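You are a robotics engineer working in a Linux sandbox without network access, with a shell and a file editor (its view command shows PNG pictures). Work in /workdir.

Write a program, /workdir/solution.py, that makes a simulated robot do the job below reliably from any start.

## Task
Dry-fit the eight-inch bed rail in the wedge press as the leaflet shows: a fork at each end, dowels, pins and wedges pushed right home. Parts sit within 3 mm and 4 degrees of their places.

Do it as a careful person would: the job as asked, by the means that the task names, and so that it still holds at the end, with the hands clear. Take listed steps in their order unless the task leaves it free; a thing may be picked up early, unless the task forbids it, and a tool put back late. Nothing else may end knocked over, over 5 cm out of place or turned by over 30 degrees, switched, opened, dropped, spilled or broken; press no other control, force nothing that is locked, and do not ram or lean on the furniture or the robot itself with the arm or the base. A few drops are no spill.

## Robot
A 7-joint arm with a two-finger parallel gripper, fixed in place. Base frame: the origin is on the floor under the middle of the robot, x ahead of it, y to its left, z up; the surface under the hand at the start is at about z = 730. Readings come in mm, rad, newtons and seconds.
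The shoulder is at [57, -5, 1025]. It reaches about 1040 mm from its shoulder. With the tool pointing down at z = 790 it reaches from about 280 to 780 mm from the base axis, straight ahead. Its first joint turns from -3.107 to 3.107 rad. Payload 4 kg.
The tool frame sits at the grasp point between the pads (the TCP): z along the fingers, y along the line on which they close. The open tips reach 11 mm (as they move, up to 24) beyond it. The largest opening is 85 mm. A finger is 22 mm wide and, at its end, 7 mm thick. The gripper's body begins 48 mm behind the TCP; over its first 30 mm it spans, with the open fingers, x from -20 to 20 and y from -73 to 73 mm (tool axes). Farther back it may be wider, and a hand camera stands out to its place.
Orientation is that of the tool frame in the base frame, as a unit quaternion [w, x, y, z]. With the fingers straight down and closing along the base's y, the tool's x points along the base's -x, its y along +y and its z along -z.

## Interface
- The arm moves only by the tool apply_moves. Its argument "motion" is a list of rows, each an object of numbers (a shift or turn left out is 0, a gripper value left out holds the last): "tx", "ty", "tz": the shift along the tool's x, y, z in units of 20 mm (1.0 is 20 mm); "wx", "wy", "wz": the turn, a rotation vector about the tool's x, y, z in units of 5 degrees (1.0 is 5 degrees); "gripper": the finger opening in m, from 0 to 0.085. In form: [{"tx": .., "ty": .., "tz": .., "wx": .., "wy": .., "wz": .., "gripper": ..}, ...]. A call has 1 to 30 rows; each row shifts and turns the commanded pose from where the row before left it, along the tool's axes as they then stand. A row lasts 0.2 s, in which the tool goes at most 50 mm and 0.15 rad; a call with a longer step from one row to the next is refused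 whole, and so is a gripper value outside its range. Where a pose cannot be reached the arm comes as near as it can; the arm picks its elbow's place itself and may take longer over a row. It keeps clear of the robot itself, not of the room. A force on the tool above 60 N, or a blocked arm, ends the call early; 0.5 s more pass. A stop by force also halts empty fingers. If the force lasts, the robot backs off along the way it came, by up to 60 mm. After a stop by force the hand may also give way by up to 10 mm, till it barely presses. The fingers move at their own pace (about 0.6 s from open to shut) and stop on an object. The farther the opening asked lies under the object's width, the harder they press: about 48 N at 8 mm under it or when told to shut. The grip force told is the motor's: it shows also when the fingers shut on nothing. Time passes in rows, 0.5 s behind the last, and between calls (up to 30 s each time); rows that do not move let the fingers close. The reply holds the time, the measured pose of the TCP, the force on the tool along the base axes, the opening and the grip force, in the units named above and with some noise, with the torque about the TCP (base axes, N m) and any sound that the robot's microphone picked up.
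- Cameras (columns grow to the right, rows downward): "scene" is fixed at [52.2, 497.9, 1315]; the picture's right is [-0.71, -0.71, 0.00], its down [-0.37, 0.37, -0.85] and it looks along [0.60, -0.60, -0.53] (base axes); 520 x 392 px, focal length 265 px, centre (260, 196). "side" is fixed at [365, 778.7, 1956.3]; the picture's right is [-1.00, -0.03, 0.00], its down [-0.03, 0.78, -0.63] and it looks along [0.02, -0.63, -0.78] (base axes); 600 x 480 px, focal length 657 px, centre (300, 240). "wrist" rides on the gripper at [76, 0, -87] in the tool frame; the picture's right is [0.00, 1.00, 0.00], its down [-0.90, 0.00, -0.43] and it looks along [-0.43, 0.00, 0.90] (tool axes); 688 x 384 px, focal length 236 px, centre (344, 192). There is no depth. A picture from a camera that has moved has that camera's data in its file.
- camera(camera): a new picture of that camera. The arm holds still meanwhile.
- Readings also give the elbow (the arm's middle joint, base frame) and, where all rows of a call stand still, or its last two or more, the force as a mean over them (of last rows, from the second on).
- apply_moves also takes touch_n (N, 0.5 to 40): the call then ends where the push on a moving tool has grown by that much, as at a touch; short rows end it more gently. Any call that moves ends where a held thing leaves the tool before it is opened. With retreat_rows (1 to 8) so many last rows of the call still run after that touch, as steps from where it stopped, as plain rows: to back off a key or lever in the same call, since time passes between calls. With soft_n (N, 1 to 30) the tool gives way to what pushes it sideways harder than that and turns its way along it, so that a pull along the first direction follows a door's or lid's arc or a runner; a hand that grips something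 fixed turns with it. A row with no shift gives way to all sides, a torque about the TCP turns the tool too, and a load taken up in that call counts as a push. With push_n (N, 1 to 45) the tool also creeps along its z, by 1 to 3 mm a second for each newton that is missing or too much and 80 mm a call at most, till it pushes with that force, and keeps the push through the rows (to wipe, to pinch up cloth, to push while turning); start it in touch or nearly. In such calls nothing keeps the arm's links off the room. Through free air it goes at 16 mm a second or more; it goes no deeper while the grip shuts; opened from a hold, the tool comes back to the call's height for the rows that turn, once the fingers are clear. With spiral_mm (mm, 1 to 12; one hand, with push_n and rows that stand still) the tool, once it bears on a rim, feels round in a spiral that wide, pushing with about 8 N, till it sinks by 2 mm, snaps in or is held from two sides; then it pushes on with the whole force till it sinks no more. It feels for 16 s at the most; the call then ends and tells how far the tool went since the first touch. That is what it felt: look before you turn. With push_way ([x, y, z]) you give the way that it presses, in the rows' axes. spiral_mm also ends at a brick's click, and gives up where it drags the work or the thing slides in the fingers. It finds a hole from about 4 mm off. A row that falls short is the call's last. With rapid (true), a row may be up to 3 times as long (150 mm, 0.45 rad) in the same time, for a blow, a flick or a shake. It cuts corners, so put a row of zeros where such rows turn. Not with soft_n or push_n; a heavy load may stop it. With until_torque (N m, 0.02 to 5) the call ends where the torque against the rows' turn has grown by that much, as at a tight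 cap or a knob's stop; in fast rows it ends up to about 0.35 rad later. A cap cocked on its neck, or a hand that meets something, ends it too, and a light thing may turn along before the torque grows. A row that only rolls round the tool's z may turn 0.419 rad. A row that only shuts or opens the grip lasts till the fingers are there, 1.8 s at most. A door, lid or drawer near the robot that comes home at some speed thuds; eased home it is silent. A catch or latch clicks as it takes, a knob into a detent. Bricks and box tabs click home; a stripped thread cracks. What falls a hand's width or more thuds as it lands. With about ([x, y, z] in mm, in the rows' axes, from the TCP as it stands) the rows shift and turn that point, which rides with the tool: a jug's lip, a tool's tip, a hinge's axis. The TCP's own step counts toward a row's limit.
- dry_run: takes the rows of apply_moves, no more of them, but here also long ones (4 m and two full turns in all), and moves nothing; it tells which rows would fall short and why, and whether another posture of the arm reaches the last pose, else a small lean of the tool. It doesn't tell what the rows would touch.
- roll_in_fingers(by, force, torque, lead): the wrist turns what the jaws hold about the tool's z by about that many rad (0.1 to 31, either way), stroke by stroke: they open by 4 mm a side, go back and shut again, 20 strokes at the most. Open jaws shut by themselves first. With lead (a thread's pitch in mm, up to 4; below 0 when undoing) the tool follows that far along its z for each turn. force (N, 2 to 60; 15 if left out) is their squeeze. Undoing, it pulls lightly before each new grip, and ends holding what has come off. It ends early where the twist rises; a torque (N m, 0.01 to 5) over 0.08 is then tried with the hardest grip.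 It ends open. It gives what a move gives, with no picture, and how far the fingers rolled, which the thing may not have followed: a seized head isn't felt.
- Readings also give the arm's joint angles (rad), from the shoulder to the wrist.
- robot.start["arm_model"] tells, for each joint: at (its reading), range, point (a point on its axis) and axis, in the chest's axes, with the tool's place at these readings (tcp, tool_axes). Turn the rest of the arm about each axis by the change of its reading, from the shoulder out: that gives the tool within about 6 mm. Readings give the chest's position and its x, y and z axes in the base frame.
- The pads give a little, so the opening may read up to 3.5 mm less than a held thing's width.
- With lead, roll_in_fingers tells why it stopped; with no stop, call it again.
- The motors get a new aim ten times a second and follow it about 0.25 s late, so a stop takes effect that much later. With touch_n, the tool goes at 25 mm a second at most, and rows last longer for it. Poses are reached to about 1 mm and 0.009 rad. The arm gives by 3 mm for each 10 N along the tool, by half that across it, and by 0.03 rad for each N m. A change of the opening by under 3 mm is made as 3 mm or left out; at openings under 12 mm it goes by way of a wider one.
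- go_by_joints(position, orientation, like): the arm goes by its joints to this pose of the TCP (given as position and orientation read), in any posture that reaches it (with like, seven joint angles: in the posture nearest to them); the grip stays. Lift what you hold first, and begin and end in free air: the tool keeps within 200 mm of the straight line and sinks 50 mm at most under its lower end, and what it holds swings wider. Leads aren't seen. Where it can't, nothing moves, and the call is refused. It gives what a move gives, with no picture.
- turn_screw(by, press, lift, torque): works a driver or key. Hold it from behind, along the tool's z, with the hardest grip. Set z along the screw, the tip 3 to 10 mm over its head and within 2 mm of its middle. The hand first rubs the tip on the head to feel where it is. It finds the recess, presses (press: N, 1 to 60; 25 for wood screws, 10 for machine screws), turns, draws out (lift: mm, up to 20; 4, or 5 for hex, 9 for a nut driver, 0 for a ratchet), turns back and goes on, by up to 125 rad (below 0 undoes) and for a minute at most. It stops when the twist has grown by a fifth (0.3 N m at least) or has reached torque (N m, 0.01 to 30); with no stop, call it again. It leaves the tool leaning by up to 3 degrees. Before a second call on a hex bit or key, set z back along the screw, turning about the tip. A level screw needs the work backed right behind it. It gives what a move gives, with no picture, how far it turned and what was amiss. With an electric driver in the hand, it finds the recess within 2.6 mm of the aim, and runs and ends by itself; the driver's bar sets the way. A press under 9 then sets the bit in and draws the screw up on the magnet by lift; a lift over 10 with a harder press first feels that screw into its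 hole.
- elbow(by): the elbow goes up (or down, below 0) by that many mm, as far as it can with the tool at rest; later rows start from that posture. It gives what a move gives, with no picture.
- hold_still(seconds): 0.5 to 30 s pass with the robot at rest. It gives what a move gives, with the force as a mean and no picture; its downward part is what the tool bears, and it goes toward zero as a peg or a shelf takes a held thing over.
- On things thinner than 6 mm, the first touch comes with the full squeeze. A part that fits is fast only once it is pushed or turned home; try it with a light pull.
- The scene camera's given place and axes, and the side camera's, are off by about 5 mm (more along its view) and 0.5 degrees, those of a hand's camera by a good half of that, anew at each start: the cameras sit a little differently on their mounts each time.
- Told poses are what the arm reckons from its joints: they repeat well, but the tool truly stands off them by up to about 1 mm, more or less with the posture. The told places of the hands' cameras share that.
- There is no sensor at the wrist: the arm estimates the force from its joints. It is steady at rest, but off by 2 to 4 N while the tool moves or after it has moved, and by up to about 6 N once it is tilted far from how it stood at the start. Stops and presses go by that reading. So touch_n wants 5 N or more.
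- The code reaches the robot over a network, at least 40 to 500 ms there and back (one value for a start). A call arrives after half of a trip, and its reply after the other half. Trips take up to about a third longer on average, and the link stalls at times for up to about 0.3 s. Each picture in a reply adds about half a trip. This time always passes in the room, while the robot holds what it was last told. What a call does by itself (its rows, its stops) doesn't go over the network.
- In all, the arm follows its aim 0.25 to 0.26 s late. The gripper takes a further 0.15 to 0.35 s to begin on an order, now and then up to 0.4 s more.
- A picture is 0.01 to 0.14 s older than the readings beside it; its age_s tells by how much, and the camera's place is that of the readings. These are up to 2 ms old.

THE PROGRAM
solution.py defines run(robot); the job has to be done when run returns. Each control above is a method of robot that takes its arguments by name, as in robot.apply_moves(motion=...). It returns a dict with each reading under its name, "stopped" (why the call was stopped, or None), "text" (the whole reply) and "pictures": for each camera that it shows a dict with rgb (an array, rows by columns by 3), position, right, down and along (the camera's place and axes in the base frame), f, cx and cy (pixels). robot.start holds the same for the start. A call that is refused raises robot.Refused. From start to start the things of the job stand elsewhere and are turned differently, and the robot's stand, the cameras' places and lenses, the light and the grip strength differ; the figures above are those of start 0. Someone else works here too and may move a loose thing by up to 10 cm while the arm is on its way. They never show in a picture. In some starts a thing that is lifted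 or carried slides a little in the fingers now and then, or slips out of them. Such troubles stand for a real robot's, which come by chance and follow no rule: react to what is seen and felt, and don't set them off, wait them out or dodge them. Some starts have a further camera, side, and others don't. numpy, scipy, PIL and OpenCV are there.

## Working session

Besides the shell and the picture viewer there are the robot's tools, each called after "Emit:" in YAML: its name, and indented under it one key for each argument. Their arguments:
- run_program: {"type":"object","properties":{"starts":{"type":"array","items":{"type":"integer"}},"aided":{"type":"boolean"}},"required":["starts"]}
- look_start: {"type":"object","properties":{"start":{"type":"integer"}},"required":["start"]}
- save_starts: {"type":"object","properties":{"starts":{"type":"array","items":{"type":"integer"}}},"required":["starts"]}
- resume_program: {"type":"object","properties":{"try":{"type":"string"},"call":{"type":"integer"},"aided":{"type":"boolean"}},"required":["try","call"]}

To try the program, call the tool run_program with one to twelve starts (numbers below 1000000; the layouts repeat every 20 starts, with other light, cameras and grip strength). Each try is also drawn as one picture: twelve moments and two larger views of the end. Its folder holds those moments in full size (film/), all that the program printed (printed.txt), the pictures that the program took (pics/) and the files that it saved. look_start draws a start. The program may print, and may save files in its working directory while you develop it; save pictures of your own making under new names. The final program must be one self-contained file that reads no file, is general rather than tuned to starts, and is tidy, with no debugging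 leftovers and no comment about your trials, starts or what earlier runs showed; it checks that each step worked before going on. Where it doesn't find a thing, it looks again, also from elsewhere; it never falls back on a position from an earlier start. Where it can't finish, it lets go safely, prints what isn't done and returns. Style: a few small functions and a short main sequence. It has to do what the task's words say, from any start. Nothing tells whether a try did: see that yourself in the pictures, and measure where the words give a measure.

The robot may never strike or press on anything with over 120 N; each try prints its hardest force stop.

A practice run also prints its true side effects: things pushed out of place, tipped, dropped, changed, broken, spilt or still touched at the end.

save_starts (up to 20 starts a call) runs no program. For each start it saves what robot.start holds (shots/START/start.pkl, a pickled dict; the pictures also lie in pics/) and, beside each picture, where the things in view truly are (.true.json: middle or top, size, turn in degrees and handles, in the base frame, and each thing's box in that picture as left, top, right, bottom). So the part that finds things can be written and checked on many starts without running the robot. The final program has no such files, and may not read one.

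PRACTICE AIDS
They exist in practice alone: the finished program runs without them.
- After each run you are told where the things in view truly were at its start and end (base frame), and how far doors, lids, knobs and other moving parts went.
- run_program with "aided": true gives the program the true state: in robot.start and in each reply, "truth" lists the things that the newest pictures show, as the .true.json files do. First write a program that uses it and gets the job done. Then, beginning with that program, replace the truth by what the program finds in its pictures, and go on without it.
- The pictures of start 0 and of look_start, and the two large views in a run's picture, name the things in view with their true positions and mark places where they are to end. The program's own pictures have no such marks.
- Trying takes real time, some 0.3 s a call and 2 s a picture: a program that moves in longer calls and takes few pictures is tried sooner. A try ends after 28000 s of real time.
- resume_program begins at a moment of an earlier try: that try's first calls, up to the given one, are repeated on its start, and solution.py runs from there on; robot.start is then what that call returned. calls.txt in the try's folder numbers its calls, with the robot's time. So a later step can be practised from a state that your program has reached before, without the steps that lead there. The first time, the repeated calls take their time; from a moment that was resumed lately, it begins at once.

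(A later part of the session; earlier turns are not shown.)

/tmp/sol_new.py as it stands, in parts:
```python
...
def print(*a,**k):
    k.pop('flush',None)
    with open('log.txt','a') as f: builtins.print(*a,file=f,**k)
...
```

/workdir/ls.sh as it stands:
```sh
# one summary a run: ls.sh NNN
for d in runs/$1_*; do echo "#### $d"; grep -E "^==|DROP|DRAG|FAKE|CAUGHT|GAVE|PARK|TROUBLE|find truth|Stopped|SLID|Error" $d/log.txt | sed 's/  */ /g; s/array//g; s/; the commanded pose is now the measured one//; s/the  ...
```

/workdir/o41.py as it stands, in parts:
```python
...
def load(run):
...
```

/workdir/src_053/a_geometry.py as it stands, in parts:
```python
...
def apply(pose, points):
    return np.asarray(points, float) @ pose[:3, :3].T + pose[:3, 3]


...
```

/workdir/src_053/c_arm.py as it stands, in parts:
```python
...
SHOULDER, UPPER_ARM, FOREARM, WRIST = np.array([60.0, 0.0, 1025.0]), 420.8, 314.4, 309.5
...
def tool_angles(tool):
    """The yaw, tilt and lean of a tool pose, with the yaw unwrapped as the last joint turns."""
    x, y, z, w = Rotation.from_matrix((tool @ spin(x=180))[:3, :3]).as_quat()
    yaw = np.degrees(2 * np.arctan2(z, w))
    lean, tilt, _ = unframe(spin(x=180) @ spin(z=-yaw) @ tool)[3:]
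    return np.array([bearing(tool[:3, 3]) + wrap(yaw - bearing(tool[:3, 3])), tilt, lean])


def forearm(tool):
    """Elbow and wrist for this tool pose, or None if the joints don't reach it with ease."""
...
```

View /workdir/runs/056_start542/film.png

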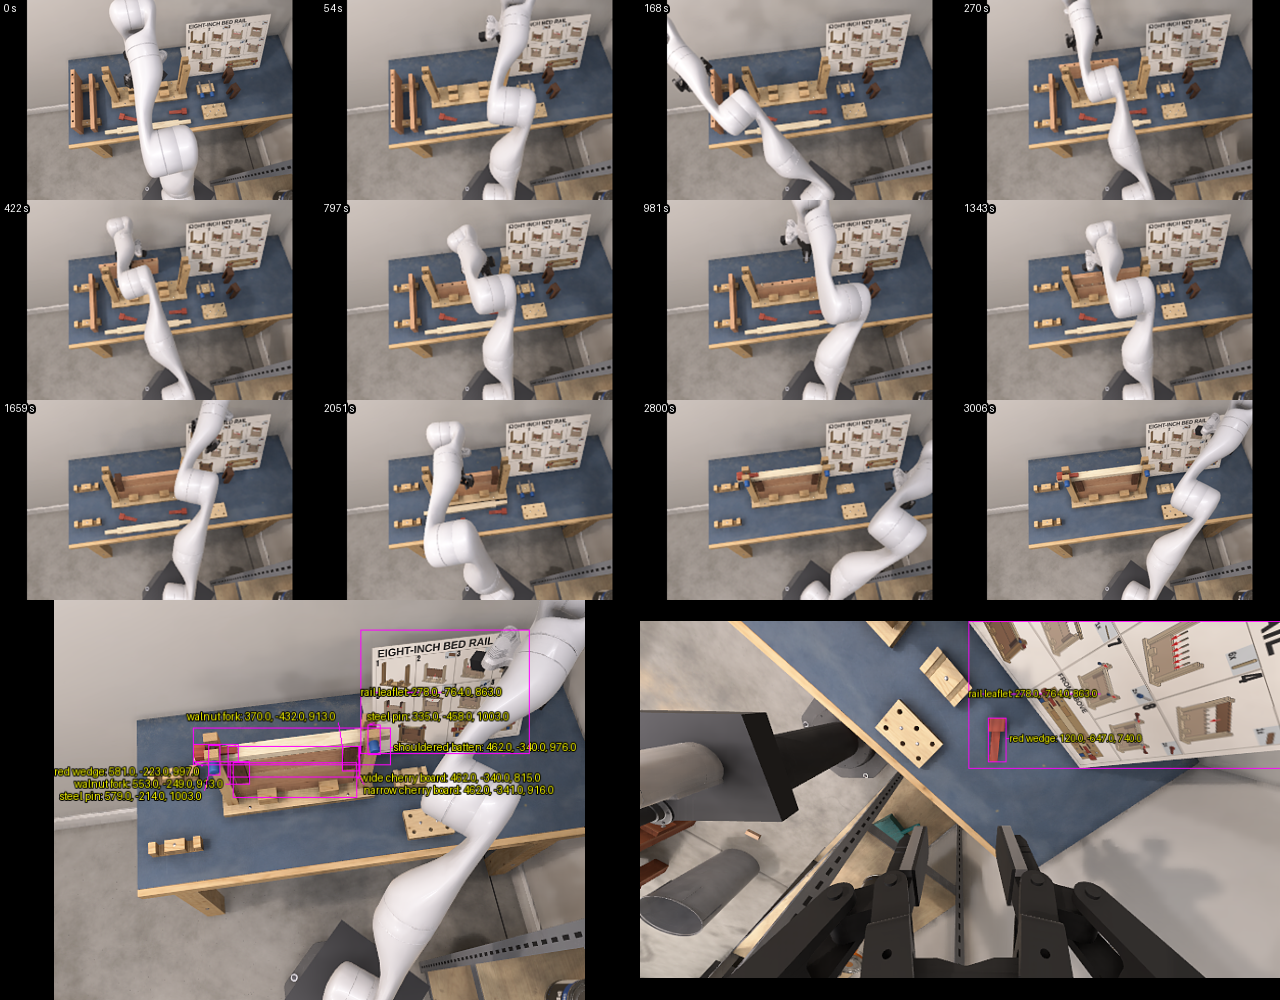

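```bash
cd /workdir && awk '/PARK wedge \[-459/{f=1} f' runs/056_start542/log.txt | grep -E 'PARK|hold|TEXT|ELBOW|->|POSTURE|TROUBLE' | sed 's/joints allow a turn about the tool.s z of: \[[^]]*\]//; s/the commanded pose is now the measured one//' | cut -c1-230 | head -60; cat > o60.py <<'EOF'
exec(open('o43.py').read())
for f in sorted(glob.glob('runs/056_start542/look_1[678]*.pkl')):
    p,t,d=pickle.load(open(f,'rb')); j=forearm(t); P=inv(d['things'][0]['pose'])
    e=apply(P,d['reading']['elbow'])
    if e[1]>300 and e[0]<-150: print(f[-8:-4],'tool',apply(P,t[:3,3]).round(),tool_angles(t).round(),'elbow',e.round(),'planned',j and apply(P,j[0]).round(),'wrist',j and apply(P,j[1]).round(),np.round(d['reading']['joint angles'],2))
print(apply(P,SHOULDER))
EOF
python o60.py
```

```text
  PARK wedge [-459.98  190.03   23.99] [-1.  0.  0.]
  hold wedge 26.0 [ 39.82 -51.2   -0.  ] 32
  ELBOW 1597 103.21459405259402 [-0.408, 0.464, 0.808, 2.047, -0.457, 0.819, -1.888]
   -> 5.265772236043302 [-0.932, 0.38, 0.094, 2.028, -0.051, 0.737, -2.318]
  ELBOW 1602 60.26043705712211 [-1.415, 0.309, -0.564, 1.937, 0.201, 0.948, 0.66]
   -> 25.672214479922207 [-1.147, 0.269, -0.22, 1.944, 0.072, 0.935, 0.794]
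  ELBOW 1615 58.19833410720606 [-1.557, 0.269, -0.623, 1.866, 0.18, 1.058, 1.562]
   -> 58.609521785086834 [-1.555, 0.271, -0.623, 1.864, 0.18, 1.059, 1.56]
  ELBOW 1621 58.02141470341884 [-1.388, 0.634, 0.475, 1.264, -0.288, 1.311, -1.852]
   -> 21.17104286941599 [-1.531, 0.613, 0.206, 1.255, -0.127, 1.286, -1.969]
  TEXT 1631 out of reach, approached as far as the arm can: row 1 (row 1: joint 6 at its end (1 is at the shoulder); short by 22.0 mm and 0.0 rad) |  | stops so far: 1, the hardest at 60 N [-1.36  1.56  0.55  0.22  0.02  2.05 -2.3
  TROUBLE 1631 the arm was stopped on its way: None 28.7
  ELBOW 1632 51.20946182021165 [-1.377, 0.782, 0.476, 0.904, -0.136, 1.649, -2.175]
   -> 24.644562883339233 [-1.461, 0.766, 0.262, 0.895, 0.002, 1.646, -2.257]
  ELBOW 1639 65.16551191153339 [-1.888, 0.527, -0.538, 1.08, 0.26, 1.595, 1.077]
   -> 43.484198479005336 [-1.792, 0.499, -0.344, 1.086, 0.162, 1.58, 1.143]
  ELBOW 1641 63.089902819518166 [-1.878, 0.494, -0.522, 1.129, 0.239, 1.576, 1.96]
   -> 42.917715518768375 [-1.784, 0.469, -0.342, 1.133, 0.154, 1.564, 2.025]
  ELBOW 1651 50.72670628338934 [-1.868, 0.707, -0.297, 1.337, 0.209, 1.129, 2.211]
   -> 17.26218951604389 [-1.745, 0.684, -0.073, 1.344, 0.051, 1.115, 2.33]
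  ELBOW 1657 65.34892970438953 [-1.4, 0.658, 0.471, 1.452, -0.318, 1.107, 0.347]
   -> 39.214445547795 [-1.497, 0.639, 0.304, 1.447, -0.202, 1.086, 0.258]
  ELBOW 1660 74.86875147718568 [-1.379, 0.689, 0.534, 1.41, -0.367, 1.14, -0.511]
   -> 56.031658780274384 [-1.445, 0.674, 0.417, 1.407, -0.286, 1.122, -0.571]
  ELBOW 1662 90.49228417265172 [-1.337, 0.723, 0.628, 1.386, -0.436, 1.173, -1.367]
   -> 24.12341635854488 [-1.569, 0.672, 0.201, 1.37, -0.14, 1.115, -1.587]
  PARK wedge [-455.04   15.04    0.01] [ 0. -0.  1.]
  hold wedge 38.4 [-135.05  -30.      0.  ] 44
  ELBOW 1680 52.2262427211666 [-1.709, 0.833, -0.318, 1.101, 0.246, 1.241, 0.171]
   -> 26.899332284068198 [-1.632, 0.815, -0.147, 1.107, 0.113, 1.227, 0.253]
  ELBOW 1683 92.33969203894195 [-1.918, 1.133, -0.623, 0.887, 0.031, 1.234, 1.606]
   -> 30.347461540287288 [-1.77, 1.063, -0.18, 0.897, -0.379, 1.269, 1.806]
  TEXT 1685  | the upper arm leant on something, up to 37 N | hardest press of base, trunk or arm so far: 32 N | stops so far: 2, the hardest at 60 N | stopped in row 5: the arm was blocked (upper arm on something outside);  [-1.9
  TROUBLE 1685 the arm was stopped on its way: stopped in row 5: the arm was blocked (upper arm on something outside);  32.0
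  ELBOW 1686 61.73444006250149 [-1.984, 1.375, -0.398, 0.754, -0.59, 1.401, 2.059]
   -> 48.02194196518325 [-1.953, 1.361, -0.288, 0.756, -0.693, 1.429, 2.093]
  ELBOW 1690 78.19352692903021 [-1.323, 0.798, 0.565, 1.223, -0.422, 1.232, 0.195]
   -> 64.45269219735387 [-1.367, 0.785, 0.475, 1.218, -0.354, 1.216, 0.152]
  ELBOW 1692 80.03002639910721 [-1.477, 0.904, 0.555, 1.161, -0.532, 1.398, -0.318]
   -> 57.210491724976954 [-1.539, 0.883, 0.412, 1.157, -0.429, 1.361, -0.384]
  ELBOW 1721 65.93891105963787 [-1.414, 0.674, 0.478, 1.422, -0.326, 1.121, 0.14]
   -> 37.07136656796503 [-1.522, 0.653, 0.29, 1.415, -0.197, 1.096, 0.04]
  ELBOW 1724 64.16949822161294 [-1.41, 0.674, 0.466, 1.417, -0.314, 1.124, -0.548]
   -> 37.370526633683895 [-1.51, 0.654, 0.29, 1.414, -0.195, 1.101, -0.641]
  ELBOW 1726 66.02563774422528 [-1.41, 0.688, 0.476, 1.398, -0.326, 1.131, -1.328]
   -> 36.95280541507533 [-1.513, 0.667, 0.29, 1.391, -0.199, 1.108, -1.428]
  PARK wedge [-155.04  175.04    0.01] [ 0. -0.  1.]
  hold wedge 48.9 [44.21 30.    0.  ] 44
  ELBOW 1730 67.49760010516593 [-1.41, 0.703, 0.483, 1.368, -0.333, 1.154, -2.114]
   -> 37.4166033038997 [-1.515, 0.681, 0.293, 1.365, -0.202, 1.126, -2.213]
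  ELBOW 1734 59.61633541394491 [-1.841, 0.726, -0.356, 1.311, 0.26, 1.15, -0.01]
   -> 31.282546937123755 [-1.745, 0.703, -0.176, 1.316, 0.127, 1.133, 0.082]
  ELBOW 1736 62.13460665246072 [-1.841, 0.733, -0.377, 1.302, 0.276, 1.157, 0.867]
   -> 38.880407234858396 [-1.761, 0.712, -0.222, 1.306, 0.161, 1.141, 0.949]
  ELBOW 1738 71.44054989129475 [-1.859, 0.75, -0.429, 1.285, 0.312, 1.171, 1.735]
   -> 53.062160994863774 [-1.801, 0.731, -0.314, 1.288, 0.229, 1.155, 1.792]
  ELBOW 1740 67.0181871140256 [-1.922, 1.037, -0.492, 0.803, 0.124, 1.67, 2.358]
   -> 49.99371817638677 [-1.88, 1.018, -0.36, 0.803, 0.024, 1.669, 2.409]
  ELBOW 1755 52.6718211695887 [-0.941, 0.442, 0.452, 1.845, -0.244, 0.908, -0.539]
   -> 51.5030483862664 [-0.942, 0.442, 0.452, 1.845, -0.244, 0.909, -0.536]
1644 tool [-398.  182.  329.] [38.  0.  0.] elbow [-207.  430.  670.] planned [-174.  398.  674.] wrist [-398.  181.  639.] [-1.8   0.48 -0.36  1.23  0.16  1.47  2.12]
1647 tool [-478.  119.  330.] [-52.  -0.   0.] elbow [-252.  336.  606.] planned [-251.  332.  606.] wrist [-479.  119.  639.] [-1.6   0.74  0.02  0.73 -0.02  1.68  0.71]
1651 tool [-477.  191.  173.] [38.  0.  0.] elbow [-285.  403.  616.] planned [-253.  363.  621.] wrist [-477.  191.  483.] [-1.87  0.71 -0.3   1.34  0.21  1.13  2.21]
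1656 tool [-468.  199.  174.] [-52.  -0.   0.] elbow [-223.  338.  625.] planned [-247.  369.  628.] wrist [-469.  199.  483.] [-1.53  0.66  0.3   1.4  -0.2   1.11  0.96]
1660 tool [-460.  189.  174.] [-142.   -0.    0.] elbow [-200.  305.  617.] planned [-243.  365.  629.] wrist [-461.  190.  484.] [-1.38  0.69  0.53  1.41 -0.37  1.14 -0.51]
1665 tool [-470.  184.  173.] [-232.    0.   -0.] elbow [-221.  320.  617.] planned [-250.  359.  622.] wrist [-470.  183.  483.] [-1.48  0.7   0.36  1.35 -0.25  1.14 -2.17]
1670 tool [-498.  200.  170.] [-135.  -30.    0.] elbow [-387.  364.  477.] planned [-377.  347.  478.] wrist [-653.  201.  438.] [-1.91  1.13 -0.15  0.58 -0.14  1.9  -0.56]
1672 tool [-510.  190.   65.] [-135.  -30.   -0.] elbow [-406.  349.  414.] planned [-398.  334.  415.] wrist [-666.  190.  333.] [-1.89  1.29 -0.12  0.55 -0.14  1.77 -0.52]
1675 tool [-487.  190.   26.] [-135.  -30.    0.] elbow [-402.  349.  426.] planned [-392.  331.  427.] wrist [-641.  192.  294.] [-1.89  1.25 -0.12  0.76 -0.14  1.59 -0.5 ]
1678 tool [-486.  190.   71.] [-135.  -30.    0.] elbow [-396.  356.  450.] planned [-384.  335.  451.] wrist [-641.  192.  339.] [-1.9   1.2  -0.15  0.75 -0.13  1.65 -0.53]
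1686 tool [-455.   15.   71.] [ 0. 59. -0.] elbow [-429.  380.  379.] planned [-403.  330.  392.] wrist [-642.  202.  232.] [-1.98  1.38 -0.4   0.75 -0.59  1.4   2.06]
1695 tool [-485.  191.   77.] [-136.  -30.    0.] elbow [-366.  306.  452.] planned [-383.  336.  456.] wrist [-640.  194.  345.] [-1.75  1.18  0.32  0.77 -0.51  1.72 -0.36]
1697 tool [-484.  191.   43.] [-136.  -32.   -0.] elbow [-378.  305.  423.] planned [-394.  332.  425.] wrist [-649.  192.  306.] [-1.76  1.26  0.32  0.72 -0.52  1.72 -0.36]
1709 tool [-396.  182.  330.] [38.  0.  0.] elbow [-188.  414.  674.] planned [-173.  399.  674.] wrist [-397.  181.  639.] [-1.67  0.45 -0.14  1.24  0.06  1.46  2.21]
1712 tool [-476.  119.  330.] [-51.  -0.   0.] elbow [-238.  323.  608.] planned [-249.  333.  607.] wrist [-477.  119.  639.] [-1.53  0.73  0.21  0.75 -0.14  1.68  0.78]
1716 tool [-474.  192.  174.] [38.  0.  0.] elbow [-267.  383.  621.] planned [-252.  363.  622.] wrist [-475.  190.  484.] [-1.77  0.68 -0.13  1.35  0.09  1.12  2.3 ]
1720 tool [-465.  200.  175.] [-52.  -0.   0.] elbow [-226.  345.  628.] planned [-245.  369.  629.] wrist [-467.  199.  484.] [-1.56  0.65  0.25  1.41 -0.17  1.1   0.93]
1724 tool [-458.  190.  175.] [-142.    0.   -0.] elbow [-202.  314.  622.] planned [-241.  365.  630.] wrist [-458.  190.  485.] [-1.41  0.67  0.47  1.42 -0.31  1.12 -0.55]
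1729 tool [-466.  183.  174.] [-232.    0.    0.] elbow [-208.  306.  614.] planned [-247.  360.  623.] wrist [-466.  182.  484.] [-1.41  0.7   0.48  1.37 -0.33  1.15 -2.12]
1743 tool [-494.  200.  170.] [44. 30.  0.] elbow [-395.  384.  476.] planned [-375.  348.  484.] wrist [-649.  201.  438.] [-1.96  1.13 -0.36  0.6   0.02  1.87  2.5 ]
1745 tool [-507.  191.   66.] [44. 30.  0.] elbow [-414.  370.  417.] planned [-396.  335.  424.] wrist [-661.  192.  334.] [-1.95  1.28 -0.34  0.59  0.04  1.73  2.54]
1748 tool [-485.  190.   27.] [45. 30.  0.] elbow [-414.  370.  419.] planned [-391.  328.  427.] wrist [-640.  188.  295.] [-1.95  1.28 -0.34  0.75  0.05  1.59  2.55]
1751 tool [-486.  190.   72.] [45. 30.  0.] elbow [-407.  376.  443.] planned [-384.  334.  451.] wrist [-641.  190.  340.] [-1.95  1.22 -0.35  0.74  0.04  1.66  2.54]
1762 tool [-153.  175.   78.] [-179.  -52.    1.] elbow [-332.  406.  576.] planned [-305.  361.  580.] wrist [-328.  347.  267.] [-1.95  0.84 -0.2   2.22 -1.2   0.8  -0.15]
1772 tool [-487.  189.   80.] [46. 33.  0.] elbow [-406.  361.  429.] planned [-391.  333.  432.] wrist [-654.  188.  340.] [-1.92  1.25 -0.24  0.63 -0.06  1.76  2.58]
1774 tool [-486.  190.   47.] [46. 33.  0.] elbow [-411.  358.  413.] planned [-396.  330.  417.] wrist [-653.  188.  307.] [-1.92  1.29 -0.24  0.65 -0.06  1.71  2.59]
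1783 tool [-395.  183.  330.] [38. -0.  1.] elbow [-188.  416.  674.] planned [-171.  399.  675.] wrist [-394.  180.  639.] [-1.69  0.45 -0.17  1.24  0.08  1.46  2.2 ]
1786 tool [-475.  120.  330.] [-52.  -0.   0.] elbow [-239.  324.  608.] planned [-248.  333.  608.] wrist [-477.  120.  640.] [-1.54  0.73  0.19  0.75 -0.13  1.68  0.76]
1790 tool [-474.  192.  174.] [38.  0.  0.] elbow [-266.  384.  622.] planned [-251.  364.  623.] wrist [-474.  192.  483.] [-1.77  0.68 -0.12  1.35  0.08  1.11  2.31]
1794 tool [-464.  200.  174.] [-52.  -0.   0.] elbow [-225.  344.  628.] planned [-245.  370.  630.] wrist [-465.  200.  484.] [-1.55  0.65  0.26  1.42 -0.18  1.1   0.94]
1798 tool [-457.  190.  174.] [-142.   -0.    0.] elbow [-203.  314.  622.] planned [-241.  365.  630.] wrist [-458.  190.  483.] [-1.41  0.68  0.46  1.42 -0.32  1.12 -0.55]
1803 tool [-466.  183.  173.] [-232.    0.    0.] elbow [-207.  306.  614.] planned [-247.  360.  624.] wrist [-465.  182.  483.] [-1.4   0.7   0.49  1.37 -0.34  1.15 -2.11]
1809 tool [-495.  199.  170.] [-135.  -30.    0.] elbow [-386.  368.  481.] planned [-375.  347.  483.] wrist [-650.  201.  439.] [-1.92  1.12 -0.19  0.6  -0.11  1.88 -0.58]
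1811 tool [-507.  190.   66.] [-135.  -30.    0.] elbow [-408.  357.  419.] planned [-396.  334.  422.] wrist [-662.  191.  334.] [-1.91  1.27 -0.2   0.59 -0.08  1.74 -0.55]
1814 tool [-483.  190.   26.] [-135.  -30.    0.] elbow [-405.  358.  429.] planned [-390.  331.  432.] wrist [-637.  192.  295.] [-1.91  1.25 -0.2   0.78 -0.08  1.57 -0.54]
1817 tool [-483.  190.   71.] [-135.  -30.    0.] elbow [-397.  361.  453.] planned [-382.  335.  455.] wrist [-637.  192.  339.] [-1.91  1.19 -0.2   0.77 -0.09  1.64 -0.55]
1826 tool [-456.   15.   70.] [ 0. 59. -0.] elbow [-430.  380.  374.] planned [-405.  331.  387.] wrist [-644.  203.  228.] [-1.98  1.39 -0.39  0.74 -0.6   1.42  2.06]
1828 tool [-453.   14.   43.] [ 1. 59. -0.] elbow [-432.  376.  354.] planned [-408.  328.  369.] wrist [-642.  202.  202.] [-1.98  1.44 -0.39  0.72 -0.6   1.4   2.09]
1829 tool [-451.   14.   40.] [ 1. 59. -0.] elbow [-432.  376.  354.] planned [-407.  328.  369.] wrist [-640.  201.  199.] [-1.98  1.44 -0.39  0.72 -0.6   1.4   2.09]
[-43.03 524.64 294.34]
```

```bash
cd /workdir && ls && wc -l src/*.py solution.py && cat fin.sh mk.sh
```

```text
DV.npy
DV1.6.npy
DV2.2.npy
G.json
G1.6.json
G2.2.json
a.txt
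b.txt
base.py
c507.pkl
col.pkl
dev.py
e1.py
e2.py
e3.py
e4.py
e5.py
e6.py
e7.py
e8.py
ed.py
fin.sh
final_038.py
final_049.py
fit1.py
fit2.py
fitted.pkl
fv414.pkl
geo.py
jh.py
lg.sh
lr.sh
ls.sh
m1.py
mc.py
mc2.py
mc_out.txt
mk.sh
mo.py
mont.py
o1.py
o10.py
o11.py
o12.py
o13.py
o14.py
o15.py
o16.py
o17.py
o18.py
o19.py
o2.py
o20.py
o21.py
o22.py
o23.py
o24.py
o25.py
o26.py
o27.py
o28.py
o29.py
o3.py
o30.py
o31.py
o32.py
o33.py
o34.py
o35.py
o36.py
o38.py
o4.py
o40.py
o41.py
o42.py
o43.py
o44.py
o45.py
o46.py
o47.py
o48.py
o49.py
o5.py
o50.py
o51.py
o52.py
o53.py
o54.py
o55.py
o56.py
o57.py
o58.py
o59.py
o6.py
o60.py
o7.py
o8.py
o9.py
off.py
offl.py
p_507.py
p_507b.py
p_527.py
p_cone.py
p_drag.py
p_drag2.py
pics
pl.py
pp.py
prof.pkl
rect.py
runs
scan.py
sh.py
shots
solution.py
src
src_026
src_027
src_029
src_032
src_035
src_038
src_041
src_043
src_044
src_048
src_049
src_053
st414.pkl
start0
t1.py
t10.py
t11.py
t12.py
t13.py
t2.py
t3.py
t4.py
t5.py
t6.py
t7.py
t8.py
t9.py
v
vis0.py
   198 src/a_geometry.py
   182 src/b_parts.py
   139 src/c_arm.py
   277 src/d_vision.py
   123 src/e_plan.py
   142 src/f_cell.py
   164 src/g_find.py
   365 src/h_job.py
  1569 solution.py
  3159 total
cd /workdir; cat src/*.py | grep -v '#D$' > solution.py; python -c "import solution"; awk 'length>120{print FILENAME": "FNR": "length": "$0}' solution.py; wc -l solution.py; python -m pyflakes solution.py 2>/dev/null
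cd /workdir; cat src/*.py dev.py ${1:-t1.py} > solution.py; python -c "import solution"
```

```bash
cd /workdir && cat src/a_geometry.py src/b_*.py
```

```text
"""Dry-fit the eight-inch bed rail in the wedge press.

Every part has a small solid model. The models are found in the hand camera's
pictures by colour and fitted to their edges, on the bench and in the fingers.
Lengths are in mm, angles in degrees, and poses are 4 x 4 matrices.
"""
import collections
import contextlib
import copy
import functools
import itertools

import cv2
import numpy as np
from numpy.linalg import inv, norm
from scipy.spatial.transform import Rotation

BENCH_Z = 730.0
BOTH = (1, -1)
FAR = 30.0


class Trouble(Exception):
    """A step did not work, and may be tried again."""


class Stuck(Exception):
    """The job can't be finished."""


# ---------------------------------------------------------------- geometry

def frame(place=(0, 0, 0), turn=(0, 0, 0)):
    """The pose with this position and this rotation vector."""
    pose = np.eye(4)
    pose[:3, :3] = Rotation.from_rotvec(np.radians(turn)).as_matrix()
    pose[:3, 3] = place
    return pose


def shift(x=0, y=0, z=0):
    return frame((x, y, z))


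def spin(x=0, y=0, z=0):
    return frame(turn=(x, y, z))


def unframe(pose):
    """Position and rotation vector of a pose, as six numbers."""
    return np.r_[pose[:3, 3], np.degrees(Rotation.from_matrix(pose[:3, :3]).as_rotvec())]


def tool_pose(place, yaw, tilt=0, lean=0):
    """Fingers down with the camera on the side of yaw, then tipped toward that side by tilt."""
    return frame(place, (0, 0, yaw)) @ spin(x=180) @ spin(lean, tilt)


def apply(pose, points):
    return np.asarray(points, float) @ pose[:3, :3].T + pose[:3, 3]


def unit(vectors):
    return vectors / (norm(vectors, axis=-1, keepdims=True) + 1e-12)


def heading(vector):
    return np.degrees(np.arctan2(vector[1], vector[0]))


def wrap(angle):
    return (angle + 180) % 360 - 180


class Solid:
    """A convex body between two matching rings of corners."""

    def __init__(self, ring_a, ring_b, round_sides=False):
        a, b = np.array(ring_a, float), np.array(ring_b, float)
        n, after = len(a), np.roll(np.arange(len(a)), -1)
        self.corners = np.vstack([a, b])
        ends = [np.cross(r[n // 3] - r[0], r[2 * n // 3] - r[0]) for r in (a, b)]
        normals = unit(np.vstack([np.cross(b[after] - a, b - a[after]), ends]))
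        anchors = np.vstack([a, a[0], b[0]])
        normals *= np.sign(np.sum(normals * (anchors - self.corners.mean(0)), 1))[:, None]
        self.planes = np.c_[normals, -np.sum(normals * anchors, 1)]
        self.edges = [edge for i, j in enumerate(after) for edge in (
            (a[i], a[j], normals[i], normals[n], True),
            (b[i], b[j], normals[i], normals[n + 1], True),
            (a[i], b[i], normals[i], normals[i - 1 if i else n - 1], not round_sides))]

    def heights(self, points):
        """How far each point lies outside each face."""
        return points @ self.planes[:, :3].T + self.planes[:, 3]

    def hides(self, points, eye):
        near, far = self.heights(points) + 0.15, self.heights(eye) + 0.15
        cut = near / (near - far + 1e-12)
        enter = np.where(near > 0, np.where(far < 0, cut, 2), 0).max(1)
        return enter < np.where((near < 0) & (far > 0), cut, 1).min(1)


def slab(outline, x):
    """The solid with this outline in y and z, between two values of x."""
    return Solid(*[[(end, y, z) for y, z in outline] for end in x])


def box(x, y, z):
    return slab([(y[0], z[0]), (y[1], z[0]), (y[1], z[1]), (y[0], z[1])], x)


def circle(centre, axis, radius, n=24):
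    axis = unit(np.array(axis, float))
    u = unit(np.cross(axis, (0, 1, 0) if abs(axis[1]) < 0.9 else (1, 0, 0)))
    angles = np.arange(n) * 2 * np.pi / n
    return centre + radius * (np.outer(np.cos(angles), u) + np.outer(np.sin(angles), np.cross(axis, u)))


def rod(start, end, radius, end_radius=None):
    axis = np.subtract(end, start)
    return Solid(circle(start, axis, radius), circle(end, axis, end_radius or radius), True)


class Shape:
    """Solids and hole mouths, with points along the edges that a camera can see."""

    def __init__(self, solids, holes=(), spacing=2.5, painted=None):
        self.solids, self.painted = solids, painted or self
        self.corners = np.vstack([solid.corners for solid in solids])
        self.middle = (self.corners.min(0) + self.corners.max(0)) / 2
        self.radius = norm(self.corners - self.middle, axis=1).max()
        edges = [edge for solid in solids for edge in solid.edges]
        for centre, normal, radius in holes:
            rim = circle(centre, normal, radius)
            edges += [(p, q, normal, normal, True) for p, q in zip(rim, np.roll(rim, 1, 0))]
        rows = []
        for p, q, face_a, face_b, sharp in edges:
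            n = max(1, round(norm(q - p) / spacing))
            rows += [np.r_[p + (q - p) * (i + 0.5) / n, unit(q - p), face_a, face_b, sharp, norm(q - p) / n]
                     for i in range(n)]
        rows = np.array(rows)
        filled = sum(self.distance(rows[:, :3] + 0.3 * (a * rows[:, 6:9] + b * rows[:, 9:12])) < -0.01
                     for a, b in ((1, -1), (-1, 1), (1, 1)))
        rows = rows[filled % 2 == 0]
        self.points, self.tangents, self.faces_a, self.faces_b = np.hsplit(rows[:, :12], 4)
        self.sharp, self.lengths = rows[:, 12] > 0, rows[:, 13]
        self.skin = self.points[np.unique(np.round(self.points / 7), axis=0, return_index=True)[1]]
        self.core = solids[0].corners.mean(0)

    def flesh(self):
        """Some points that lie well inside the painted body."""
        points = np.random.default_rng(0).uniform(self.corners.min(0), self.corners.max(0), (900, 3))
        return points[self.painted.distance(points) < -1][:20]

    def distance(self, points):
        """A lower bound of the points' distance from the shape, below 0 inside it."""
        return np.min([solid.heights(points).max(1) for solid in self.solids], 0)

    def facing(self, eye):
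        """The numbers of the edge points that are turned to this eye."""
        rays = unit(eye - self.points)
        a, b = np.sum(rays * self.faces_a, 1), np.sum(rays * self.faces_b, 1)
        return np.flatnonzero(np.where(self.sharp, np.maximum(a, b) > np.where(a == b, 0.25, 0.02), a * b < 0))

    def hides(self, points, eye):
        """Which of the points lie behind the shape for this eye."""
        near = norm(np.cross(unit(points - eye), self.middle - eye), axis=1) < self.radius
        if near.any():
            near[near] = np.any([solid.hides(points[near], eye) for solid in self.solids], 0)
        return near


def finger_reach(opening):
    """How far the finger tips stand beyond the TCP."""
    return np.interp(opening, (0, 10, 20, 32, 46, 60, 72, 85), (23.8, 24, 23.8, 23.1, 21.4, 18.7, 15.6, 11))


@functools.cache
def gripper_shape(opening):
    """The gripper's body and fingers, in the tool frame."""
    half, tip = opening / 2, finger_reach(opening)
    knuckle = np.interp(opening, (0, 46), (66, 76)), np.interp(opening, (0, 46, 85), (-62, -78, -95))
    solids = [box((-20, 20), (-42, 42), (-100, -49))]
    for s in BOTH:
        solids += [
            box((-11.3, 11.3), (s * half, s * (half + 7.5)), (tip - 38, tip)),
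            slab([(s * (half + y), tip - z) for y, z in ((7, 2), (13, 8), (17, 40), (7, 40))], (-9, 9)),
            slab([(s * (half + 1), tip - 43), (s * (half + 5), tip - 38), (s * (half + 33), tip - 43),
                  (s * knuckle[0], knuckle[1]), (s * 8, -80)], (-17, 17))]
    return Shape(solids, spacing=6)


WRIST_SHAPE = Shape(
    [rod((0, 0, -92), (0, 0, -300), 40), box((-54, -25), (-18, 18), (-127, -80)),
     box((40, 86), (-48, 48), (-168, -136)),
     Solid(*[[(x, y, z) for x, z in ((60, -98), (91, -82), (103, -106), (72, -124))] for y in (-17, 17)])],
    spacing=6)

# ---------------------------------------------------------------- the parts
# Frames have z up and x along the press. The press's y points to the robot.

POST_X, POST_INNER, POST_OUTER, POST_FRONT, POST_TOP = 173.1, 158.2, 188.0, 30.2, 295.0
BASE_TOP, BLOCK_TOP, PIN_Z, FORK_X = 18.0, 55.5, 273.6, 128.0
WIDE, NARROW, FORK_SLOT, FORK_HEIGHT, BATTEN_HEIGHT = 133.0, 70.0, 90.0, 104.0, 22.0
DOWEL_HOLES = (-120, 120, -72, 72, -24, 24)

PRESS = Shape(
    [box((-200, 200), (-55, 55), (0, BASE_TOP))]
    + [box((a * 55.4, a * 104.7), (b * 10.5, b * 39.8), (BASE_TOP, BLOCK_TOP)) for a in BOTH for b in BOTH]
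    + [box((a * POST_INNER, a * POST_OUTER), (b * 10.3, b * POST_FRONT), (BASE_TOP, POST_TOP))
       for a in BOTH for b in BOTH]
    + [box((a * 151.8, a * POST_OUTER), (-10.3, 10.3), (BASE_TOP, 57)) for a in BOTH],
    [((a * POST_X, b * y, PIN_Z), (0, b * side, 0), 5.4)
     for a in BOTH for b in BOTH for y, side in ((POST_FRONT, 1), (10.3, -1))])
WIDE_BOARD = Shape([box((-150, 150), (-9.8, 9.8), (0, WIDE))], [((x, 0, WIDE), (0, 0, 1), 4.95) for x in DOWEL_HOLES])
NARROW_BOARD = Shape([box((-150, 150), (-9.7, 9.7), (0, NARROW))])
BATTEN = Shape([box((-156.8, 156.8), (-16, 16), (0, BATTEN_HEIGHT))]
               + [box((a * 156.8, a * 218), (-9.4, 9.4), (0, BATTEN_HEIGHT)) for a in BOTH])
FORK = Shape([box((-14.7, 14.7), (-23, 23), (FORK_SLOT, FORK_HEIGHT))]
             + [box((-14.7, 14.7), (b * 10.6, b * 23), (0, FORK_SLOT)) for b in BOTH], spacing=1.5)
WEDGE = Shape([box((0, 24), (-16, 16), (0, 20)),
               Solid(*[[(-66.3, y, 0), (0, y, 0), (0, y, 12), (-66.3, y, 6)] for y in (-8.8, 8.8)])], spacing=1.5)
KNOB = Shape([rod((0, 0, 0), (22.3, 0, 0), 10.7)])
PIN = Shape(KNOB.solids + [rod((0, 0, 0), (-69, 0, 0), 4.9), rod((-69, 0, 0), (-72.5, 0, 0), 4.9, 3)],
            spacing=1.5, painted=KNOB)
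DOWEL = Shape([rod((0, 0, 3), (0, 0, 41), 4.65), rod((0, 0, 3), (0, 0, 0.2), 4.65, 3.2),
               rod((0, 0, 41), (0, 0, 43.8), 4.65, 3.2)], spacing=1.5)
DOWEL_BLOCK = Shape([box((-60, 60), (-38, 38), (0, 18))])
PIN_CRADLE = Shape([box((-45, 45), (-24, 24), (0, 26))])
DOWEL_SEATS = [(x, y, 4) for x in (44, 0, -44) for y in (22, -22)]
LEAFLET = Shape([slab([(0, 1), (-152, 264), (-193, 1)], (-210, 210))], spacing=6)
BENCH = Shape([box((-830, 430), (-275, 235), (-40, 0))], spacing=999)
WALL_AND_SHELVES = Shape([box((-900, 700), (-400, -280), (-40, 900)), box((-900, -335), (420, 900), (-40, 900))],
                         spacing=999)
RACK = Shape([box((259, 391), (y - 15, y + 15), (0, 38)) for y in (-78, 122)], spacing=6)
ROBOT_COLUMN = Shape([rod((60, 0, 600), (60, 0, 1120), 60)], spacing=25)

# A tone is log(red / green), log(green / blue) and log(green). A colour runs from a shaded to a lit tone.
TONES = np.float32([[1, 0, 0], [-1, 1, 1], [0, -1, 0]])
MAT_TONE = (-0.25, -0.32, -2.21)
PINE = (0.58, 0.86, -2.8), (0.28, 0.52, -0.4)
BEECH = (0.40, 0.68, -2.2), (0.23, 0.42, -0.4)
CHERRY = (0.85, 0.77, -3.1), (0.38, 0.47, -0.4)
MAPLE = (0.16, 0.31, -1.2), (0.10, 0.27, 0.0)
WALNUT = (0.77, 0.50, -4.7), (0.69, 0.49, -2.6)
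BLUE = (-1.0, -1.07, -3.1), (-0.65, -0.81, -1.4)
RED = (1.55, 0.33, -3.1), (1.0, 0.20, -1.4)


class Thing:
    """A part or a fixture. While it is held, grip is its pose in the tool frame."""

    def __init__(self, name, shape, colour=None, rise=0, pose=None):
        self.name, self.shape, self.colour, self.rest = name, shape, colour, shift(z=rise)
        self.pose, self.grip, self.hides_others, self.axis = pose, None, True, np.zeros(3)

    def pose_at(self, tool):
        return self.pose if self.grip is None else tool @ self.grip

    def put(self, pose):
        """Set the grip of a held thing, else the pose."""
        self.pose, self.grip = (pose, None) if self.grip is None else (self.pose, pose)

    @property
    def centre(self):
        return apply(self.pose, self.shape.middle)

    def lies_as(self, pose, within=None):
        """Whether the thing takes up about the same room as at that pose, and the same way up unless it is round."""
        corners, others = apply(self.pose, self.shape.corners), apply(pose, self.shape.corners)
        return (norm(corners[:, None] - others, axis=2).min(1).max() < (within or 6 + self.shape.radius / 8)
                and (self.axis.any() or self.pose[:3, 2] @ pose[:3, 2] > 0))

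    def distance(self, points):
        """A lower bound of the nearest point's distance from the thing, up to FAR."""
        local, corners = apply(inv(self.pose), points), self.shape.corners
        near = local[np.all((local > corners.min(0) - FAR) & (local < corners.max(0) + FAR), 1)]
        return min(FAR, self.shape.distance(near).min()) if len(near) else FAR

    def pivot(self, tool):
        """The level frame that small moves of the thing are told in: at its middle, or between the pads."""
        at = self.pose @ frame(self.shape.middle) if self.grip is None else tool @ shift(z=14)
        return inv(self.pose_at(tool)) @ frame(at[:3, 3], (0, 0, heading(at[:3, 1]) - 90))

    def gap(self, *others):
        """The least distance from the other things, up to FAR."""
        near = [t for t in others if norm(self.centre - t.centre) < self.shape.radius + t.shape.radius + FAR]
        return min((a.distance(apply(b.pose, b.shape.skin)) for t in near for a, b in ((self, t), (t, self))),
                   default=FAR)


# A hold has the tool's pose in the part's frame. Its play tells how readily the part swings in the fingers.
Hold = collections.namedtuple("Hold", "penalty tool width opening play")

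HALF_TURN = [np.eye(4), spin(z=180)]
ROLLS = [spin(x=angle) for angle in (0, 15, -15)]
SPINS = [spin(z=angle) for angle in range(0, 360, 30)]
LENGTHWISE, CROSSWISE = (0, 180), (90, -90)


def holds(pinch, width, bite, yaws=LENGTHWISE, penalty=0, play=0.25):
    """Holds from above that close on this point of a part, with the finger tips going bite beyond it."""
    return [Hold(penalty + abs(tilt) / 2 + 14 - room,
                 tool_pose(pinch, yaw, tilt) @ shift(z=bite - finger_reach(width)), width, width + room, play)
            for tilt in (-30, -25, -20, -10, 0, 10, 20, 25, 30) for yaw in yaws for room in (14, 7)]


def holds_along(top, width, *depths):
    """Holds that go this deep under the top of a long part: best the deepest, and at its middle."""
    return [hold for depth in depths for x in (0, 30, 60) for hold in holds(
        (x, 0, top - depth / 2), width, depth / 2, penalty=(max(depths) - depth) / 3 + x / 2.5, play=1)]


def holds_all_round(pinch, width, turn=(0, 0, 0), bites=(7, 3), penalty=0):
    """Holds from all sides that close on this point along the turned y, with the pads' middles or their corners."""
    spots = [(0, bite) for bite in bites] + [(side * 8.9, 2.2) for side in BOTH]
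    return [Hold(penalty + 24 - bite - room + abs(aside) / 3, frame(pinch, turn) @ tool_pose((0, 0, 0), yaw, tilt)
                 @ shift(aside, 0, bite - finger_reach(width)), width, width + room, 0.25)
            for tilt in range(-180, 180, 15) for yaw in LENGTHWISE for room in (12, 5) for aside, bite in spots]


class Part(Thing):
    """A loose thing, with what is known of its kind.

    back: where it is pushed home.  spare: holds that serve only to set it down in the open.
    rise: its height where it is laid out.  falls: the turns in which it may come to lie.
    tips: those from which it tips upright.  turns: moves that leave it the same.  axis: that of a round part."""

    def __init__(self, name, shape, colour, back, holds, spare=(), rise=0, falls=(), tips=(), turns=HALF_TURN,
                 axis=(0, 0, 0)):
        super().__init__(name, shape, colour, rise)
        self.holds, self.spare = [sorted(choices, key=lambda hold: hold.penalty) for choices in (holds, spare or holds)]
        self.lies, self.uprights = [[shift(z=-apply(turn, shape.corners)[:, 2].min()) @ turn
                                     for turn in [np.eye(4), *others]] for others in (falls, tips)]
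        self.back, self.turns, self.axis, self.long = back, turns, np.array(axis), shape.radius > 100
        self.hold, self.origin, self.tried, self.lost = None, None, (), False

    def lie(self, pose):
        """The way of lying on the bench that is most like this pose."""
        return max(self.lies, key=lambda rest: pose[2, :3] @ rest[2, :3])

    def lay(self):
        """Take out the roll of a round part, and lay the part flat on a side that it nearly lies on."""
        pose = max((self.pose @ spin(*self.axis * angle) for angle in range(360)), key=lambda p: p[2, 2] - p[2, 0])
        up = max(((pose @ turn)[:3, :3] @ rest[2, :3] for turn in self.turns for rest in self.lies), key=lambda v: v[2])
        middle = frame(self.centre)
        self.pose = middle @ spin(*np.degrees(np.cross(up, (0, 0, 1))) * (up[2] > 0.993)) @ inv(middle) @ pose


def make_parts():
    ends = [np.eye(4), frame((0, 0, 44), (0, 180, 0))]
    flips = [frame((0, 0, BATTEN_HEIGHT), turn) for turn in ((180, 0, 0), (0, 180, 0))]
    kinds = {
        Part("wide board", WIDE_BOARD, CHERRY, (0, 0, WIDE), holds_along(WIDE, 20, 54, 34), rise=4): 1,
        Part("narrow board", NARROW_BOARD, CHERRY, (0, 0, NARROW), holds_along(NARROW, 20, 54, 34), rise=4): 1,
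        Part("batten", BATTEN, MAPLE, (0, 0, BATTEN_HEIGHT), holds_along(BATTEN_HEIGHT, 32, 16),
             holds_along(BATTEN_HEIGHT, 32, 16) + holds_all_round((0, 0, 11), 22, (90, 0, 0), (-3,)),
             falls=[spin(x=90)], tips=[spin(x=47)], turns=HALF_TURN + flips): 1,
        Part("fork", FORK, WALNUT, (0, 0, FORK_HEIGHT), holds((0, 0, 90), 46, 13),
             holds_all_round((0, 0, 90), 46, bites=(12, 5)) + holds_all_round((0, 0, 45), 46, bites=(12, 5))
             + holds_all_round((0, 0, 95), 30, (0, 0, 90), (12, 5)),
             falls=[spin(y=90), spin(x=90), spin(y=180)]): 2,
        Part("wedge", WEDGE, RED, (25, 0, 20), holds((15, 0, 13), 32, 7),
             holds((12, 0, 16), 24, 2.5, CROSSWISE) + holds((12, 0, 16), 24, 2.5, (72, -72, 108, -108), 6)
             + holds_all_round((12, 0, 10), 32) + holds_all_round((12, 0, 16), 24, (0, 0, 90), (3,))
             + holds_all_round((12, 0, 10), 20, (90, 0, 0), (7, -3))
             + holds_all_round((-16, 0, 5), 17.6, bites=(3,), penalty=10),
             falls=[spin(y=90), spin(y=-6.2) @ spin(x=90), spin(y=-6.2) @ spin(x=-90), spin(y=-12) @ spin(x=180)],
             turns=[np.eye(4)]): 2,
        Part("pin", PIN, BLUE, (23.2, 0, 10.7), holds((14, 0, 0), 22, 10) + holds((14, 0, 0), 22, 4.5, penalty=25),
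             holds_all_round((11, 0, 0), 22) + holds_all_round((-25, 0, 0), 10, bites=(3,)),
             rise=25, falls=[spin(y=-4.8)], turns=ROLLS, axis=(1, 0, 0)): 2,
        Part("dowel", DOWEL, BEECH, (0, 0, 44),
             holds((0, 0, 33), 10, 10, play=0.01) + holds_all_round((0, 0, 37), 10, bites=(3,), penalty=50),
             holds_all_round((0, 0, 24), 10, bites=(3,)) + holds_all_round((0, 0, 37), 10, bites=(3,))
             + holds_all_round((0, 0, 22), 44, (90, 0, 0), (3,), 20),
             rise=4, falls=[spin(y=90)], turns=[end @ turn for end in ends for turn in SPINS],
             axis=(0, 0, 1)): len(DOWEL_HOLES)}
    return [copy.copy(part) for part, count in kinds.items() for _ in range(count)]
```

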